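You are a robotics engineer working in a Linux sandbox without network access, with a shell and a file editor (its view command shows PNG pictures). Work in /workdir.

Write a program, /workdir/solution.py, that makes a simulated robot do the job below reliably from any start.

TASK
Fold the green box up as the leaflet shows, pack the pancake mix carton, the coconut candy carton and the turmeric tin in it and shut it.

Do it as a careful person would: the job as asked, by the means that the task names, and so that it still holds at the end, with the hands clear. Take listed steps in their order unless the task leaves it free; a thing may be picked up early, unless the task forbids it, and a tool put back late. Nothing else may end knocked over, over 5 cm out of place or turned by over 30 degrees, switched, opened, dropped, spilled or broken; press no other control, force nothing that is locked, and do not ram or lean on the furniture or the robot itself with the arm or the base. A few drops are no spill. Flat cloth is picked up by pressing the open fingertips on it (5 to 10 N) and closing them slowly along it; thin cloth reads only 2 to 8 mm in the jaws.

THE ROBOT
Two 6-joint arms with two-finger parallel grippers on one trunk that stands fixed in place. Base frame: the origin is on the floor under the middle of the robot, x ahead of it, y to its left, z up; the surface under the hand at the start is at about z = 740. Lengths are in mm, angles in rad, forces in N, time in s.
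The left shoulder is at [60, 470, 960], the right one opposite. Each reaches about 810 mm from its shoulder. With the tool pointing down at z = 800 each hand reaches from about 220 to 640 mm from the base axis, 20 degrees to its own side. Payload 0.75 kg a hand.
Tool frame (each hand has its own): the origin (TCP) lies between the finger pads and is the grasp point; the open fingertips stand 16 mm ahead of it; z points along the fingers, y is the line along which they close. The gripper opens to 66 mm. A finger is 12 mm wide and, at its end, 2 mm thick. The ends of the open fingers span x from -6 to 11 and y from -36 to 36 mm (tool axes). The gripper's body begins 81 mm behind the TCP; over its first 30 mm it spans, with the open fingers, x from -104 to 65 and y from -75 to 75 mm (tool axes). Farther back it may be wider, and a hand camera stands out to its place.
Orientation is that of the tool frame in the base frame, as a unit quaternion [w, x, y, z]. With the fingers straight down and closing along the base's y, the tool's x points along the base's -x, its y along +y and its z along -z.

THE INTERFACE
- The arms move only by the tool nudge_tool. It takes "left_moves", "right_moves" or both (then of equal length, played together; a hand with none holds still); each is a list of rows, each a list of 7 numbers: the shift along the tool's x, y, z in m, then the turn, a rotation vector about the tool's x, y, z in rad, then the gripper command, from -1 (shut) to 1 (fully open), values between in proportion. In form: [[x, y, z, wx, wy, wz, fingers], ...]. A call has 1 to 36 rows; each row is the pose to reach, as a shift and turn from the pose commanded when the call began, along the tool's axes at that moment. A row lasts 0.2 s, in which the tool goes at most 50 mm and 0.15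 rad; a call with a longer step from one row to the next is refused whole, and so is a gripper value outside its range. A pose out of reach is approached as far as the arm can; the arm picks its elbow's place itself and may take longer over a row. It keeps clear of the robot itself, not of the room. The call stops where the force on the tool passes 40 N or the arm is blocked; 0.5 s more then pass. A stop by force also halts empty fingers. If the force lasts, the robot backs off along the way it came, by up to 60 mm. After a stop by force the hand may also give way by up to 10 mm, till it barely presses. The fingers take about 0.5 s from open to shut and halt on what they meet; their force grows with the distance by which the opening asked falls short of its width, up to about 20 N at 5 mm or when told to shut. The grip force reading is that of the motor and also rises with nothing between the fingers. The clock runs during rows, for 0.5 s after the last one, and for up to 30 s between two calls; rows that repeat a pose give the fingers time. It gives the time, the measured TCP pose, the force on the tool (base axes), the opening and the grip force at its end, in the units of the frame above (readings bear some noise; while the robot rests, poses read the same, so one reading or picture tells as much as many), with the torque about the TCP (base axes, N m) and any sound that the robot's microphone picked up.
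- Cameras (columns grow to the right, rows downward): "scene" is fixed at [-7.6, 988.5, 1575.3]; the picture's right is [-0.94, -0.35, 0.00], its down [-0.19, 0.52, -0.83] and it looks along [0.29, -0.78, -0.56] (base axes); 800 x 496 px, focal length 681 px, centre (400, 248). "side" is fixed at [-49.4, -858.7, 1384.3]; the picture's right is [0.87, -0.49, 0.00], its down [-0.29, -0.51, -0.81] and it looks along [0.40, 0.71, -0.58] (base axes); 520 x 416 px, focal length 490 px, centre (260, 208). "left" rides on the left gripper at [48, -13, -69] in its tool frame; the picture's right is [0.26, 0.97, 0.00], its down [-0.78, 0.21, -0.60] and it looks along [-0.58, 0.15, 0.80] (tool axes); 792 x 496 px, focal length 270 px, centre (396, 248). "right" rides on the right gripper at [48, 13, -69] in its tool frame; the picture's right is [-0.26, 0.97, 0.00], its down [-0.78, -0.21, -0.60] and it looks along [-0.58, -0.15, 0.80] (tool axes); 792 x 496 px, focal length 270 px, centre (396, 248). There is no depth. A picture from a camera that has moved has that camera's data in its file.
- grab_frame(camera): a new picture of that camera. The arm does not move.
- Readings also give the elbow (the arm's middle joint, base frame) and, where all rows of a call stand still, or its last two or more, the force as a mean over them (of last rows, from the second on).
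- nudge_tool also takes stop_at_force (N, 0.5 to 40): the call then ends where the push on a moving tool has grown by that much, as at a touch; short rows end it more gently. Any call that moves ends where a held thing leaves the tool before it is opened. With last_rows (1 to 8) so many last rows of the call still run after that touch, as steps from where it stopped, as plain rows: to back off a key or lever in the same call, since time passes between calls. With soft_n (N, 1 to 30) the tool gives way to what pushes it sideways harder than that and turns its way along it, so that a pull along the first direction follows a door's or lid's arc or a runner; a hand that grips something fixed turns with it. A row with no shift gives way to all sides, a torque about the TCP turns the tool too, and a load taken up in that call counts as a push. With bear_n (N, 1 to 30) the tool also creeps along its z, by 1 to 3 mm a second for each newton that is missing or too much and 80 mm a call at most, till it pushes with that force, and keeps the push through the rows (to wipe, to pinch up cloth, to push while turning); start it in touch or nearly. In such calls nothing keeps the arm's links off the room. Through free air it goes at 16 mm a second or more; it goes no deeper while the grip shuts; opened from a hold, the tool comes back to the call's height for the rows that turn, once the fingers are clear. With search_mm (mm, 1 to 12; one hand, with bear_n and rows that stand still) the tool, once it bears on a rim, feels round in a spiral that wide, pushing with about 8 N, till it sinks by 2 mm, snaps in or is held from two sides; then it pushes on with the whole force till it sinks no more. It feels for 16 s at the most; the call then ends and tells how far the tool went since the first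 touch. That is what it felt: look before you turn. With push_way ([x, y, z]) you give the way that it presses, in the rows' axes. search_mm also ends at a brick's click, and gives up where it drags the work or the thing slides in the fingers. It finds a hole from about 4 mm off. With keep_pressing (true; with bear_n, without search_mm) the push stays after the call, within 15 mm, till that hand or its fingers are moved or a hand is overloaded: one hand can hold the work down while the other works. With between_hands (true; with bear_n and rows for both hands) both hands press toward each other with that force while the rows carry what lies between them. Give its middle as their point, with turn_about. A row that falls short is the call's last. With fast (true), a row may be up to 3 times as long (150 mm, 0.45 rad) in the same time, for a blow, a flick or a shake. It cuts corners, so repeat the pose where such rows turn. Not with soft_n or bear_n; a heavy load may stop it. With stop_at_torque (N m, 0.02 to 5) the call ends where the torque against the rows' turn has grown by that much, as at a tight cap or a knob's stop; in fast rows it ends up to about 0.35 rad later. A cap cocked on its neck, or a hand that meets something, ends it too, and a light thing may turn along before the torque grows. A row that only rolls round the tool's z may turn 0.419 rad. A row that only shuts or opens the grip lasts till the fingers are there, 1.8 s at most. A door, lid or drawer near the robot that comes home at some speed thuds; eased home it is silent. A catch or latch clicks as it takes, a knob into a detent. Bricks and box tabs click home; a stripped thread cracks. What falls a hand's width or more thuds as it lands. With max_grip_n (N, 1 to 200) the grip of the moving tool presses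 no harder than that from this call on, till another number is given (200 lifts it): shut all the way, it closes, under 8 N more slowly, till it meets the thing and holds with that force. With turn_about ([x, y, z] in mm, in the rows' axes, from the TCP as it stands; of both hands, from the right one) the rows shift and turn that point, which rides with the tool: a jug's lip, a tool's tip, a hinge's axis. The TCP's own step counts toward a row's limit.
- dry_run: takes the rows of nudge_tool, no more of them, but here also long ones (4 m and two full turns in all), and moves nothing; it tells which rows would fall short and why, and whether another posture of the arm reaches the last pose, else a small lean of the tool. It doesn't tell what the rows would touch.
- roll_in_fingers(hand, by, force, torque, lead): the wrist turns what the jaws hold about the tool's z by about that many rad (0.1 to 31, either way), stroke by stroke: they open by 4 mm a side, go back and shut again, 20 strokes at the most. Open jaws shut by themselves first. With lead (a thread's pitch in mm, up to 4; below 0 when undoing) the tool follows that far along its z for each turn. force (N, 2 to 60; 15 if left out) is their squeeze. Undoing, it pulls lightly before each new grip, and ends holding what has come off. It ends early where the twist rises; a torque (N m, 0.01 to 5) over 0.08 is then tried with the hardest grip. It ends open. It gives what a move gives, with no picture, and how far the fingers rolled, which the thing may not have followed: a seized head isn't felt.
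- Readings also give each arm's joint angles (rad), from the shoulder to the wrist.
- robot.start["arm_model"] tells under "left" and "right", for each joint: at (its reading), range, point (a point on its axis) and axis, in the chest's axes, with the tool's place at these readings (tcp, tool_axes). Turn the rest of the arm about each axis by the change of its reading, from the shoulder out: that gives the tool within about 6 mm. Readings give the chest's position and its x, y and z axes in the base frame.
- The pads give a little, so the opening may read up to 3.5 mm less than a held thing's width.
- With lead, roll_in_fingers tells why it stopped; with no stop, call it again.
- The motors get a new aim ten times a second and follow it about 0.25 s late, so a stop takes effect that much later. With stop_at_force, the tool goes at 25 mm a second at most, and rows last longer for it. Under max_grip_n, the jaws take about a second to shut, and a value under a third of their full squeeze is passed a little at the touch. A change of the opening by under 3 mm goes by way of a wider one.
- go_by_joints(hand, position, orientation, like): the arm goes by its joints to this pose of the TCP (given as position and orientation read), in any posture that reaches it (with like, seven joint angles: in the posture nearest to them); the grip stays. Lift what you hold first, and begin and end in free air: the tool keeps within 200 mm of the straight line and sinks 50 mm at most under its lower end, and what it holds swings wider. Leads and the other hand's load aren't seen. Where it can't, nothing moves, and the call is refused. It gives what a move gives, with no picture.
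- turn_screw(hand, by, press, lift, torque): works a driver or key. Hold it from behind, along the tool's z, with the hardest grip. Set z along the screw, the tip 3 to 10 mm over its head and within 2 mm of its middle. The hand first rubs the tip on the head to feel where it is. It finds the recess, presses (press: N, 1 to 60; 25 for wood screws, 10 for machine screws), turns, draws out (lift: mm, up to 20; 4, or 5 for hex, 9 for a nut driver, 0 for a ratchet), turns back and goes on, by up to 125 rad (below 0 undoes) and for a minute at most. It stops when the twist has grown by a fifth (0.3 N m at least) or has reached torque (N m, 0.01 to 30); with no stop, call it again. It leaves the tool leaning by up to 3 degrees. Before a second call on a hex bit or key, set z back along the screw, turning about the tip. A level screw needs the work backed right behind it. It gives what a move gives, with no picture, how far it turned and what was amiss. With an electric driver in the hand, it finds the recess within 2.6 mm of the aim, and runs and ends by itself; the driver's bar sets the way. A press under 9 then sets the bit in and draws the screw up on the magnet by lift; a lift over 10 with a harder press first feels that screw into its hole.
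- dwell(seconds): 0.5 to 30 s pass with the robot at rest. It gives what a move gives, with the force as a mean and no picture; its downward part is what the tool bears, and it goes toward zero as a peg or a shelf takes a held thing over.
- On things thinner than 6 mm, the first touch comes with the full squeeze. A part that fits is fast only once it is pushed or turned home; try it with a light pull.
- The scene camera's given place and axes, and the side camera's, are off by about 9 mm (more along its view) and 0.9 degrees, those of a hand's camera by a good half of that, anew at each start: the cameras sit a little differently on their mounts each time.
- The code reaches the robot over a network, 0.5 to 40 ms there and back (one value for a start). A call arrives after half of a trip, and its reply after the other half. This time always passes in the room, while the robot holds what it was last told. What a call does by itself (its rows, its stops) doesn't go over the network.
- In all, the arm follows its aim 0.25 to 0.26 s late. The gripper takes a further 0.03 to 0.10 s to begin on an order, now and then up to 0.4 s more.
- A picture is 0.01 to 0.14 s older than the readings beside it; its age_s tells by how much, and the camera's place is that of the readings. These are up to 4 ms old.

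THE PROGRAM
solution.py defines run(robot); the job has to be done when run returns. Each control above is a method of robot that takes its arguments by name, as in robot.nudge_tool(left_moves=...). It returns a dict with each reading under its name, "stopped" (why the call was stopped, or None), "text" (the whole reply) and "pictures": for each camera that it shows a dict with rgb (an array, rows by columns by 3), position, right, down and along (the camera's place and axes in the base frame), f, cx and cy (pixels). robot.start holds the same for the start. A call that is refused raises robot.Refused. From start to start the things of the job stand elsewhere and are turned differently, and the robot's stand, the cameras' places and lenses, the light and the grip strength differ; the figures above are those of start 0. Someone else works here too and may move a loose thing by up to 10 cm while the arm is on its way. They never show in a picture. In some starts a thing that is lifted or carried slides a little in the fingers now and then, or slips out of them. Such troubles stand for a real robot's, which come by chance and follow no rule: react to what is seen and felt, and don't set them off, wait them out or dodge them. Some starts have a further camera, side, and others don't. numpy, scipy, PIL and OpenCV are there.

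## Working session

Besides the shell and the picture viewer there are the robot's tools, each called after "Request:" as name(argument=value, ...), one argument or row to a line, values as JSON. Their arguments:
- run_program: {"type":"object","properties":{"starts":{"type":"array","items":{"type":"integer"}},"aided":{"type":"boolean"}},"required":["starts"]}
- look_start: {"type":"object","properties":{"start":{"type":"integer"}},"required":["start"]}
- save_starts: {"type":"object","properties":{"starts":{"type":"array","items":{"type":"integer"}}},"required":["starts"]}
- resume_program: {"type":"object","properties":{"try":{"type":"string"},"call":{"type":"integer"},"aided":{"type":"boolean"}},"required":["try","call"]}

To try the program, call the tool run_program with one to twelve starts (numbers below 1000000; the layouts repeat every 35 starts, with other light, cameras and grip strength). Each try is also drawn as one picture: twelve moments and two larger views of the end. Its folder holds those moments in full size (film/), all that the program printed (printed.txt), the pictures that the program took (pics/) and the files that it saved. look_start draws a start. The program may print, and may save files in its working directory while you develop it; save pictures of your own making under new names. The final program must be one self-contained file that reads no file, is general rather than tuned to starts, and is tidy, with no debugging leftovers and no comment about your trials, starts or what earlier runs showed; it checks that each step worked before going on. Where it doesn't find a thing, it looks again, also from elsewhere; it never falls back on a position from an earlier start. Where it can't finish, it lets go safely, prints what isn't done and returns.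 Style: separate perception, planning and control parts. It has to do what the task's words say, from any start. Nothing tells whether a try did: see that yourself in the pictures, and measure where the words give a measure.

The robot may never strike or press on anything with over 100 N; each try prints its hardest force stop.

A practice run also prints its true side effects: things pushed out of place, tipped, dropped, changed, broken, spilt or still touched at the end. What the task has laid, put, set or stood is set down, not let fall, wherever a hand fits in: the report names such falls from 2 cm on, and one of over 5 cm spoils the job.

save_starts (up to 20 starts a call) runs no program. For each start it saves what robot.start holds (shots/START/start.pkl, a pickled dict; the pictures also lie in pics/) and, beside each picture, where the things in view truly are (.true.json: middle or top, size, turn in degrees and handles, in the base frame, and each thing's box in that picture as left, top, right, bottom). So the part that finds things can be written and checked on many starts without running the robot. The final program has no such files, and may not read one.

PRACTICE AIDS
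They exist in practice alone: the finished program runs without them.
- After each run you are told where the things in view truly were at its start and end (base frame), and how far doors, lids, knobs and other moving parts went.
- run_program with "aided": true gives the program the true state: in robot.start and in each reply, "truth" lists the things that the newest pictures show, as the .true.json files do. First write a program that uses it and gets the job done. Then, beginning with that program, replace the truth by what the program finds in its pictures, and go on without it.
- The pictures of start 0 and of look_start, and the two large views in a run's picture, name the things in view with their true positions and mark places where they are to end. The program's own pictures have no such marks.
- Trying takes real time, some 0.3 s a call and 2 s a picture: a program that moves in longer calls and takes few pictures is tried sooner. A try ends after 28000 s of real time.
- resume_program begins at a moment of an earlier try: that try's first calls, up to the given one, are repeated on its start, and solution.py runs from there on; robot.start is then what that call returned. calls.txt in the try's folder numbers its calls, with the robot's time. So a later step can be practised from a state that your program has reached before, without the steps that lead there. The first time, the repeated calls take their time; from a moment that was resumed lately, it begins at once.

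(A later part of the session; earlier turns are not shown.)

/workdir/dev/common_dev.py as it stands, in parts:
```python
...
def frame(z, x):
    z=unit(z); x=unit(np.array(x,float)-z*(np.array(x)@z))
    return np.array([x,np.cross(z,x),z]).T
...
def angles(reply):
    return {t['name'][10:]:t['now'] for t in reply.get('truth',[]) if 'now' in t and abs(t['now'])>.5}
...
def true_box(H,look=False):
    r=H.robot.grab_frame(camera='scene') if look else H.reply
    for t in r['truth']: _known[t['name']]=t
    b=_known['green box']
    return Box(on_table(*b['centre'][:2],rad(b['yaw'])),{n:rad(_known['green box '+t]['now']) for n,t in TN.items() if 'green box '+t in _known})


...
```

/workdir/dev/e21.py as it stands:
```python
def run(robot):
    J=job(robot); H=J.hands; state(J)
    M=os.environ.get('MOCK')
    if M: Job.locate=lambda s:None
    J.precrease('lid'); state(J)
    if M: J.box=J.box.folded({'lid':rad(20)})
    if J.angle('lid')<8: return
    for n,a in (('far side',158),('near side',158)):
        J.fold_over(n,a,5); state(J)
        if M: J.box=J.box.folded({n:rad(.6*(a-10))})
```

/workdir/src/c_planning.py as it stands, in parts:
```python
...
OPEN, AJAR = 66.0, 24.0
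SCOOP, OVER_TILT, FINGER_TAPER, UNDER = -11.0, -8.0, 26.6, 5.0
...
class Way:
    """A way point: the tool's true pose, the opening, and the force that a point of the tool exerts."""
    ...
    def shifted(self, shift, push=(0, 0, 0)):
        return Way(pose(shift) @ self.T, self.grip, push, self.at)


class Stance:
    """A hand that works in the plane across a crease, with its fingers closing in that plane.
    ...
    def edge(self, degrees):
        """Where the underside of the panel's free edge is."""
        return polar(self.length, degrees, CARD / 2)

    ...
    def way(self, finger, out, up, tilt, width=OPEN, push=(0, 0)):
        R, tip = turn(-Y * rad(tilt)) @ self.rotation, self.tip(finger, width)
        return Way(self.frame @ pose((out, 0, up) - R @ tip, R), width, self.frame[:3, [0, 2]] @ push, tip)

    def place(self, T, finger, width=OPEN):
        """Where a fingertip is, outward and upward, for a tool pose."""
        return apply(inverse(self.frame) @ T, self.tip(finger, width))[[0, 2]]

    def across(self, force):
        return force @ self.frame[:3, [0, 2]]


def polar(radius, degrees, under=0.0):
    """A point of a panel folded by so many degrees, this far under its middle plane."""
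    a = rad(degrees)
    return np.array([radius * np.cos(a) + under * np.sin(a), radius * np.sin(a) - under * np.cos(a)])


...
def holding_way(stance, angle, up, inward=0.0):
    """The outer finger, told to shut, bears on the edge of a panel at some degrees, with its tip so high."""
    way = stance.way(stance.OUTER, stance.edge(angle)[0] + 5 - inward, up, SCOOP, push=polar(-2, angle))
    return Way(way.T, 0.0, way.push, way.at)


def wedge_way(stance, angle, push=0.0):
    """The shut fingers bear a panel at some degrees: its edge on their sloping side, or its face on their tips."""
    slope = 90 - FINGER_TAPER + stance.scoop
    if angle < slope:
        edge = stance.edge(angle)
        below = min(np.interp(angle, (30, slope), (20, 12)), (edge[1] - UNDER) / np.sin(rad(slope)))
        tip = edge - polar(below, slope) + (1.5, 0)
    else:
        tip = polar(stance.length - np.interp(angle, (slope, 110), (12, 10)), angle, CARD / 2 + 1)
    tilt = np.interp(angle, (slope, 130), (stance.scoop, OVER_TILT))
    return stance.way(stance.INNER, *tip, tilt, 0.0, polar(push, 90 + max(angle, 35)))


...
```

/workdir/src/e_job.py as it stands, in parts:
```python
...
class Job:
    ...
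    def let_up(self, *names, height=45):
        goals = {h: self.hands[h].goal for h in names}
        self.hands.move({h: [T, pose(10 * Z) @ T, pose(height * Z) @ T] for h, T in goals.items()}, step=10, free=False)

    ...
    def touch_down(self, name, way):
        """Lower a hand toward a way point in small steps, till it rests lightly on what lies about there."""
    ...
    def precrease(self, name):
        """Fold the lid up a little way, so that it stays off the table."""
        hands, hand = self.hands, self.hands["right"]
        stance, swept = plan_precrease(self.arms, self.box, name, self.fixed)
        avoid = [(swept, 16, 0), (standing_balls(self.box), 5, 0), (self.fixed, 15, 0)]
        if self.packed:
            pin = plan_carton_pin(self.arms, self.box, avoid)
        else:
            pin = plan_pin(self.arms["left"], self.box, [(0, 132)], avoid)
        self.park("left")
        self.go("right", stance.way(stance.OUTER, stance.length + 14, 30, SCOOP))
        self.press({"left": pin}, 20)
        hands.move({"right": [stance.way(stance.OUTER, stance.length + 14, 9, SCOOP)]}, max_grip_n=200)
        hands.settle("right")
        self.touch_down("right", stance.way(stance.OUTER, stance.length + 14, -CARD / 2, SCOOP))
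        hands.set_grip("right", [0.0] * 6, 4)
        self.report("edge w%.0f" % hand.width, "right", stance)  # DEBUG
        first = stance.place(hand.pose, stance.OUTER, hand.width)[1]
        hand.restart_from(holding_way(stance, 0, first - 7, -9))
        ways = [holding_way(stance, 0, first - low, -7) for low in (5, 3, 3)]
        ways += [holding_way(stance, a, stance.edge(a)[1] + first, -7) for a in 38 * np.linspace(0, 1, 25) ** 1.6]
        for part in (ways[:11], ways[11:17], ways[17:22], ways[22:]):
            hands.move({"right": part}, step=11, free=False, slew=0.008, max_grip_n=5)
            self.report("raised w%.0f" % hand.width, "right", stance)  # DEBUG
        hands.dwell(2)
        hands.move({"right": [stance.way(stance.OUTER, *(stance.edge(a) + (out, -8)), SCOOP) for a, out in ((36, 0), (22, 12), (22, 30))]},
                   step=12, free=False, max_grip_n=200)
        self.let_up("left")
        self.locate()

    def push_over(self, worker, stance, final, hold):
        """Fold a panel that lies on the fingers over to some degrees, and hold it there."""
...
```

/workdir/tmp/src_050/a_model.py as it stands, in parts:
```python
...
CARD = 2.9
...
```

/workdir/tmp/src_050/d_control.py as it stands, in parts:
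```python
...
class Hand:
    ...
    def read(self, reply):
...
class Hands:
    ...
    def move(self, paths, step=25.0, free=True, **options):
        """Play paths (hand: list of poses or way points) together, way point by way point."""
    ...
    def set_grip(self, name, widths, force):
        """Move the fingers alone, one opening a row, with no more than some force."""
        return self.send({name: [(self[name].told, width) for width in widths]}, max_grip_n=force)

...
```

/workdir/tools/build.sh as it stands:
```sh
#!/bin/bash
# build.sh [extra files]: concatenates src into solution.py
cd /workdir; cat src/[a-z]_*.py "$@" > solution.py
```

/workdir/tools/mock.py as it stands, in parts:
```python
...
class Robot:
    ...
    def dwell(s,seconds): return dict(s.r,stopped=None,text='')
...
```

```bash
cd /workdir; cut -c1-260 runs/053_start12/printed.txt | head -40
```

```text
resumed at 78.40_382.5_-40.2.pkl off 0.40
STATE [407.  72.] -174 {}
  plan lifting the lid 0.0
  plan holding the box 1.5
press {'left': (array([-1. ,  1.8, 18.8]), np.float64(14.6))}
  down 3.8 1.9 -0.9;  down 2.6 0.1 -0.4;  down 1.4 0.0 4.4;  down 0.2 0.0 6.3;edge w28 tip [229.1  -1.7] r,u 229.1 -2.1 F [5. 5.] ang 0.1 [0. 4.]
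raised w23 tip [227.6  19.9] r,u 228.5 -2.0 F [11. -2.] ang 5.5 [-0.  3.]
raised w23 tip [221.7  55.1] r,u 228.4 0.7 F [ 9. -1.] ang 13.8 [-0.  3.]
raised w22 tip [204.2  94.5] r,u 208.2 85.2 F [ 1. -2.] ang 2.6 [-0.  3.]
raised w0 tip [159.6 143. ] r,u 165.6 135.9 F [ 1. -2.] ang 2.5 [-0.  3.]
STATE [407.  72.] -173 {'lid': 2}
```

```bash
cd /workdir
python3 - <<'E'
p='src/e_job.py'; s=open(p).read()
a=s.index('        ways += [holding_way(stance, a, stance.edge(a)[1] + first, -7)'); b=s.index('        self.let_up("left")\n        self.locate()\n\n    def push_over')
s=s[:a]+'''        ways += [holding_way(stance, a, stance.edge(a)[1] + first, -7) for a in (0.2, 0.6, 1.2, 2, 3.5, 5.5, 8, 11, 13, 13, 9, 5, 3)]
        hands.move({"right": ways}, step=13, free=False, slew=0.008, max_grip_n=5)
        self.report("raised w%.0f" % hand.width, "right", stance)  # DEBUG
        hands.set_grip("right", [OPEN] * 2, 200)
        stance = Stance(self.box, name, stance.along, stance.lean, stance.flip, -28)
        hands.move({"right": [stance.way(stance.INNER, stance.length + 45, 14, stance.scoop, OPEN),
                              stance.way(stance.INNER, stance.length + 14, 9, stance.scoop, 0.0)]}, step=12, free=False)
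        self.touch_down("right", stance.way(stance.INNER, stance.length + 14, -CARD / 2, stance.scoop, 0.0))
        self.report("low", "right", stance)  # DEBUG
        low = stance.place(hand.pose, stance.INNER, 0.0)[1]
        hands.move({"right": [stance.way(stance.INNER, stance.length + out, low + 0.5, stance.scoop, 0.0) for out in (14, -20)]},
                   step=6, free=False)
        self.report("under", "right", stance)  # DEBUG
        hands.move({"right": [wedge_way(stance, a, 1.5) for a in np.linspace(6, 46, 9)]}, step=14, free=False)
        hands.dwell(2)
        self.report("up", "right", stance)  # DEBUG
        ways = [wedge_way(stance, a) for a in np.linspace(46, 14, 6)]
        hands.move({"right": ways + [ways[-1].shifted(55 * stance.frame[:3, 0])]}, step=14, free=False)
'''+s[b:]
open(p,'w').write(s)
p='src/c_planning.py'; s=open(p).read()
s=s.replace("below = min(np.interp(angle, (30, slope), (20, 12)),","below = min(np.interp(angle, (slope - 20, slope), (20, 12)),")
open(p,'w').write(s)
E
tools/build.sh dev/common_dev.py dev/e21.py;  N=150 python3 tools/mock.py runs/051_start12 52 2>&1 | grep -E "plan|==|MOCK|Error|Failed|mock|line|STATE" | cut -c1-200
```

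```text
MOCK unreachable left
MOCK unreachable left
MOCK unreachable left
MOCK unreachable left
STATE [407.  72.] -174 {}
  plan lifting the lid 0.0
  plan holding the box 1.5
STATE [407.  72.] -174 {}
  plan the far side 7.6
== far side left 0 -20 -1 7 pin [-90.  -0.   1.] [ 0.09  0.64 -0.77]
  plan holding the box 0.1
STATE [407.  72.] -174 {'lid': 20}
  plan the near side 6.4
== near side right 0 -20 -1 7 pin [-90.  -0.   1.] [-0.1  -0.63 -0.77]
  plan holding the box 10.3
MOCK unreachable left
MOCK unreachable left
MOCK unreachable left
MOCK unreachable left
STATE [407.  72.] -174 {'lid': 20, 'far side': 89}
mock time 168 calls 127
```

Request:
resume_program(
  try="runs/051_start12",
  call=52,
  aided=true,
)

```text
start 12: the program ran to its end; ended at 132 s after 33 calls; force stops 0; side effects: none; picture: runs/054_start12/film.png
truly, at the start (base frame, mm): green box middle [459.0, 78.0, 741.0], turned -175.0 degrees; pancake mix carton middle [408.0, -432.0, 752.0], turned -172.0 degrees; green box inside top [459.0, 76.0, 743.0], turned -175.0 degrees; coconut candy carton middle [631.0, 349.0, 750.0], turned -27.0 degrees; turmeric tin middle [300.0, 374.0, 751.0], turned -114.0 degrees; green box right back ear middle [353.0, -55.0, 741.0], turned to 0.0 degrees (shut 90.0, open 0.0); green box right lid wing middle [374.0, -176.0, 741.0], turned to 0.0 degrees (shut 90.0, open 0.0); green box back wall middle [470.0, -45.0, 741.0], turned to -0.0 degrees (shut 90.0, open 0.0); green box right front ear middle [330.0, 189.0, 741.0], turned to -0.0 degrees (shut 90.0, open 0.0); green box right side middle [341.0, 67.0, 741.0], turned to 0.0 degrees (shut 90.0, open 0.0); green box lid middle [481.0, -162.0, 741.0], turned to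 0.0 degrees (shut 90.0, open 0.0); green box inner wall middle [441.0, 260.0, 741.0], turned to -0.0 degrees (shut 90.0, open 0.0); green box wall top middle [444.0, 230.0, 741.0], turned to -0.0 degrees (shut 90.0, open 0.0); green box front wall middle [447.0, 201.0, 741.0], turned to -0.0 degrees (shut 90.0, open 0.0); green box lid flap middle [492.0, -275.0, 741.0], turned to 0.0 degrees (shut 90.0, open 0.0); green box left back ear middle [588.0, -33.0, 741.0], turned to 0.0 degrees (shut 90.0, open 0.0)
truly, at the end (base frame, mm): green box middle [408.0, 72.0, 742.0], turned -173.0 degrees; pancake mix carton middle [408.0, -438.0, 752.0], turned -175.0 degrees; coconut candy carton middle [631.0, 349.0, 750.0], turned -27.0 degrees; turmeric tin middle [300.0, 374.0, 751.0], turned -114.0 degrees; green box back wall middle [423.0, -50.0, 741.0], turned to -0.0 degrees (shut 90.0, open 0.0); green box lid flap middle [452.0, -279.0, 742.0], turned to 1.2 degrees (shut 90.0, open 0.0); green box lid middle [438.0, -167.0, 741.0], turned to 0.0 degrees (shut 90.0, open 0.0); green box right back ear middle [306.0, -64.0, 742.0], turned to 0.0 degrees (shut 90.0, open 0.0); green box left back ear middle [540.0, -34.0, 742.0], turned to 0.0 degrees (shut 90.0, open 0.0); green box right lid wing middle [332.0, -184.0, 742.0], turned to 0.1 degrees (shut 90.0, open 0.0); green box left lid wing middle [546.0, -157.0, 742.0], turned to 0.0 degrees (shut 90.0, open 0.0); green box right side middle [291.0, 58.0, 742.0], turned to 0.0 degrees (shut 90.0, open 0.0); green box left side middle [525.0, 87.0, 742.0], turned to 0.0 degrees (shut 90.0, open 0.0); green box front wall middle [392.0, 195.0, 742.0], turned to -0.0 degrees (shut 90.0, open 0.0); green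 box right front ear middle [275.0, 179.0, 742.0], turned to -0.0 degrees (shut 90.0, open 0.0); green box left front ear middle [509.0, 209.0, 742.0], turned to -0.0 degrees (shut 90.0, open 0.0)
truly, parts that move: green box right back ear turns from 90 (shut) to 0 (open) degrees: 0 at the start, 0 to 0 on the way, 0 at the end; green box right lid wing turns from 90 (shut) to 0 (open) degrees: 0 at the start, 0 to 0.1 on the way, 0.1 at the end; green box back wall turns from 90 (shut) to 0 (open) degrees: -0 at the start, -0.1 to -0 on the way, -0 at the end; green box right front ear turns from 90 (shut) to 0 (open) degrees: -0 at the start, -0 to -0 on the way, -0 at the end; green box right side turns from 90 (shut) to 0 (open) degrees: 0 at the start, 0 to 0 on the way, 0 at the end; green box lid turns from 90 (shut) to 0 (open) degrees: 0 at the start, 0 to 3.5 on the way, 0 at the end; green box inner wall turns from 90 (shut) to 0 (open) degrees: -0 at the start, -0 to -0 on the way, -0 at the end; green box wall top turns from 90 (shut) to 0 (open) degrees: -0 at the start, -0 to 0.4 on the way, 0.4 at the end
resumed at 78.40_382.5_-40.2.pkl off 0.40
STATE [407.  72.] -174 {}
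  plan lifting the lid 0.0
  plan holding the box 1.5
press {'left': (array([-2.5,  4.2, 17.1]), 12.0)}
  down 3.8 5.9 0.1;  down 2.6 3.9 0.4;  down 1.4 3.1 -0.6;  down 0.2 0.9 -0.1;  down -1.0 0.1 2.5;  down -2.2 0.2 3.2;  down -3.4 0.3 5.3;edge w36 tip [229.3  -1.8] r,u 229.3 -2.2 F [ 7. 10.] ang 0.1 [-0.  3.]
raised w28 tip [228.2  14.6] r,u 228.7 0.7 F [11.  1.] ang 3.5 [0. 4.]
  down 3.8 2.8 -0.6;  down 2.6 2.7 0.0;  down 1.4 0.8 -0.4;  down 0.2 -0.1 3.8;  down -1.0 -0.0 6.1;low tip [236.9  -1.4] r,u 236.9 -2.2 F [3. 7.] ang 0.2 [0. 4.]
under tip [229.7  -1.4] r,u 229.7 -2.2 F [18.  5.] ang 0.2 [-1.  3.]
up tip [151.6 156.4] r,u 151.9 156.1 F [-1. -0.] ang 0.1 [-1.  3.]
STATE [408.  72.] -173 {}
```

```bash
cd /workdir; cut -c1-260 runs/054_start12/printed.txt | head -30
```

```text
resumed at 78.40_382.5_-40.2.pkl off 0.40
STATE [407.  72.] -174 {}
  plan lifting the lid 0.0
  plan holding the box 1.5
press {'left': (array([-2.5,  4.2, 17.1]), 12.0)}
  down 3.8 5.9 0.1;  down 2.6 3.9 0.4;  down 1.4 3.1 -0.6;  down 0.2 0.9 -0.1;  down -1.0 0.1 2.5;  down -2.2 0.2 3.2;  down -3.4 0.3 5.3;edge w36 tip [229.3  -1.8] r,u 229.3 -2.2 F [ 7. 10.] ang 0.1 [-0.  3.]
raised w28 tip [228.2  14.6] r,u 228.7 0.7 F [11.  1.] ang 3.5 [0. 4.]
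  down 3.8 2.8 -0.6;  down 2.6 2.7 0.0;  down 1.4 0.8 -0.4;  down 0.2 -0.1 3.8;  down -1.0 -0.0 6.1;low tip [236.9  -1.4] r,u 236.9 -2.2 F [3. 7.] ang 0.2 [0. 4.]
under tip [229.7  -1.4] r,u 229.7 -2.2 F [18.  5.] ang 0.2 [-1.  3.]
up tip [151.6 156.4] r,u 151.9 156.1 F [-1. -0.] ang 0.1 [-1.  3.]
STATE [408.  72.] -173 {}
```

```bash
cd /workdir; python3 - <<'E'
p='src/e_job.py'; s=open(p).read()
a=s.index('        ways += [holding_way(stance, a, stance.edge(a)[1] + first, -7)'); b=s.index('        self.let_up("left")\n        self.locate()\n\n    def push_over')
old=s[a:b]; open('tmp/wedge_part.txt','w').write(old)
s=s[:a]+'''        width = hand.width
        def at(a):
            way = stance.way(stance.OUTER, *polar(stance.length + 13 - (OPEN - width) / 2, a, -first), SCOOP + a, width, polar(-2, a))
            return Way(way.T, 0.0, way.push, way.at)
        for part in (ways + [at(a) for a in (0.2, 0.6, 1.2, 2, 3.5, 5.5, 8, 11, 14)], *[[at(a - 2), at(a)] for a in (18, 22, 26, 32, 38, 44)]):
            hands.move({"right": part}, step=13, free=False, slew=0.008, max_grip_n=5)
            b = true_box(hands); S = Stance(b, "flap", 0, stance.lean, stance.flip); p = S.place(hand.pose, 1, hand.width); f = b.angles["flap"]
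            print("lid %.1f flap %.1f r %.1f u %.1f w %.0f" % (np.degrees(b.angles["lid"]), np.degrees(f), p @ (np.cos(f), np.sin(f)), p @ (-np.sin(f), np.cos(f)), hand.width), np.round(S.across(hand.force)))
        hands.dwell(1.5)
        hands.move({"right": [at(a) for a in (36, 28, 20)]}, step=13, free=False, max_grip_n=5)
        hands.set_grip("right", [OPEN] * 2, 200)
'''+s[b:]
open(p,'w').write(s)
E
tools/build.sh dev/common_dev.py dev/e21.py
```

```text
(no output)
```

Request:
resume_program(
  try="runs/051_start12",
  call=52,
  aided=true,
)

```text
start 12: the program ran to its end; ended at 121 s after 29 calls; force stops 0; side effects: none; picture: runs/055_start12/film.png
truly, at the start (base frame, mm): green box middle [459.0, 78.0, 741.0], turned -175.0 degrees; pancake mix carton middle [408.0, -432.0, 752.0], turned -172.0 degrees; green box inside top [459.0, 76.0, 743.0], turned -175.0 degrees; coconut candy carton middle [631.0, 349.0, 750.0], turned -27.0 degrees; turmeric tin middle [300.0, 374.0, 751.0], turned -114.0 degrees; green box right back ear middle [353.0, -55.0, 741.0], turned to 0.0 degrees (shut 90.0, open 0.0); green box right lid wing middle [374.0, -176.0, 741.0], turned to 0.0 degrees (shut 90.0, open 0.0); green box back wall middle [470.0, -45.0, 741.0], turned to -0.0 degrees (shut 90.0, open 0.0); green box right front ear middle [330.0, 189.0, 741.0], turned to -0.0 degrees (shut 90.0, open 0.0); green box right side middle [341.0, 67.0, 741.0], turned to 0.0 degrees (shut 90.0, open 0.0); green box lid middle [481.0, -162.0, 741.0], turned to 0.0 degrees (shut 90.0, open 0.0); green box inner wall middle [441.0, 260.0, 741.0], turned to -0.0 degrees (shut 90.0, open 0.0); green box wall top middle [444.0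, 230.0, 741.0], turned to -0.0 degrees (shut 90.0, open 0.0); green box front wall middle [447.0, 201.0, 741.0], turned to -0.0 degrees (shut 90.0, open 0.0); green box lid flap middle [492.0, -275.0, 741.0], turned to 0.0 degrees (shut 90.0, open 0.0); green box left back ear middle [588.0, -33.0, 741.0], turned to 0.0 degrees (shut 90.0, open 0.0)
truly, at the end (base frame, mm): green box middle [407.0, 72.0, 742.0], turned -173.0 degrees; pancake mix carton middle [408.0, -432.0, 752.0], turned -172.0 degrees; coconut candy carton middle [631.0, 349.0, 750.0], turned -27.0 degrees; turmeric tin middle [300.0, 374.0, 751.0], turned -114.0 degrees; green box back wall middle [422.0, -51.0, 742.0], turned to -0.0 degrees (shut 90.0, open 0.0); green box lid flap middle [451.0, -280.0, 750.0], turned to 0.9 degrees (shut 90.0, open 0.0); green box lid middle [437.0, -168.0, 745.0], turned to 2.4 degrees (shut 90.0, open 0.0); green box right back ear middle [305.0, -64.0, 742.0], turned to 0.0 degrees (shut 90.0, open 0.0); green box left back ear middle [539.0, -35.0, 742.0], turned to 0.0 degrees (shut 90.0, open 0.0); green box right lid wing middle [330.0, -184.0, 746.0], turned to 0.2 degrees (shut 90.0, open 0.0); green box left lid wing middle [544.0, -158.0, 745.0], turned to 0.2 degrees (shut 90.0, open 0.0); green box right side middle [290.0, 57.0, 742.0], turned to 0.0 degrees (shut 90.0, open 0.0); green box left side middle [524.0, 86.0, 742.0], turned to 0.0 degrees (shut 90.0, open 0.0); green box front wall middle [392.0, 194.0, 742.0], turned to -0.0 degrees (shut 90.0, open 0.0); green box right front ear middle [275.0, 179.0, 742.0], turned to -0.0 degrees (shut 90.0, open 0.0); green box wall top middle [388.0, 224.0, 742.0], turned to 0.4 degrees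 (shut 90.0, open 0.0)
truly, parts that move: green box right back ear turns from 90 (shut) to 0 (open) degrees: 0 at the start, 0 to 0 on the way, 0 at the end; green box right lid wing turns from 90 (shut) to 0 (open) degrees: 0 at the start, 0 to 0.2 on the way, 0.2 at the end; green box back wall turns from 90 (shut) to 0 (open) degrees: -0 at the start, -0.1 to -0 on the way, -0 at the end; green box right front ear turns from 90 (shut) to 0 (open) degrees: -0 at the start, -0 to -0 on the way, -0 at the end; green box right side turns from 90 (shut) to 0 (open) degrees: 0 at the start, 0 to 0 on the way, 0 at the end; green box lid turns from 90 (shut) to 0 (open) degrees: 0 at the start, 0 to 20.8 on the way, 2.4 at the end; green box inner wall turns from 90 (shut) to 0 (open) degrees: -0 at the start, -0 to -0 on the way, -0 at the end; green box wall top turns from 90 (shut) to 0 (open) degrees: -0 at the start, -0 to 0.4 on the way, 0.4 at the end
resumed at 78.40_382.5_-40.2.pkl off 0.40
STATE [407.  72.] -174 {}
  plan lifting the lid 0.0
  plan holding the box 1.5
press {'left': (array([-2.1,  4.5, 20.2]), np.float64(14.6))}
  down 3.8 1.1 -1.2;  down 2.6 0.3 -0.6;  down 1.4 -0.0 2.6;  down 0.2 -0.1 5.3;edge w32 tip [229.2  -1.6] r,u 229.2 -2.0 F [7. 0.] ang 0.1 [0. 4.]
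lid 13.0 flap 2.3 r 46.0 u -2.1 w 29 [ 7. -3.]
lid 16.7 flap 3.1 r 46.0 u -2.3 w 29 [ 8. -3.]
lid 20.8 flap 3.2 r 46.1 u -2.3 w 29 [ 6. -3.]
lid 2.4 flap 0.9 r 12.4 u 92.3 w 13 [ 3. -0.]
lid 2.4 flap 0.9 r -3.4 u 103.8 w 0 [ 3. -0.]
lid 2.4 flap 0.9 r -14.3 u 121.9 w 0 [ 2. -0.]
lid 2.4 flap 0.9 r -27.8 u 139.0 w 0 [4. 1.]
STATE [407.  72.] -173 {'lid': 2}
```

```bash
cd /workdir; cut -c1-260 runs/055_start12/printed.txt | head -40
```

```text
resumed at 78.40_382.5_-40.2.pkl off 0.40
STATE [407.  72.] -174 {}
  plan lifting the lid 0.0
  plan holding the box 1.5
press {'left': (array([-2.1,  4.5, 20.2]), np.float64(14.6))}
  down 3.8 1.1 -1.2;  down 2.6 0.3 -0.6;  down 1.4 -0.0 2.6;  down 0.2 -0.1 5.3;edge w32 tip [229.2  -1.6] r,u 229.2 -2.0 F [7. 0.] ang 0.1 [0. 4.]
lid 13.0 flap 2.3 r 46.0 u -2.1 w 29 [ 7. -3.]
lid 16.7 flap 3.1 r 46.0 u -2.3 w 29 [ 8. -3.]
lid 20.8 flap 3.2 r 46.1 u -2.3 w 29 [ 6. -3.]
lid 2.4 flap 0.9 r 12.4 u 92.3 w 13 [ 3. -0.]
lid 2.4 flap 0.9 r -3.4 u 103.8 w 0 [ 3. -0.]
lid 2.4 flap 0.9 r -14.3 u 121.9 w 0 [ 2. -0.]
lid 2.4 flap 0.9 r -27.8 u 139.0 w 0 [4. 1.]
STATE [407.  72.] -173 {'lid': 2}
```

```bash
cd /workdir && wc -l src/*.py dev/common_dev.py dev/e21.py
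```

```text
  292 src/a_model.py
  167 src/b_perception.py
  465 src/c_planning.py
  218 src/d_control.py
  418 src/e_job.py
  109 dev/common_dev.py
   10 dev/e21.py
 1679 total
```

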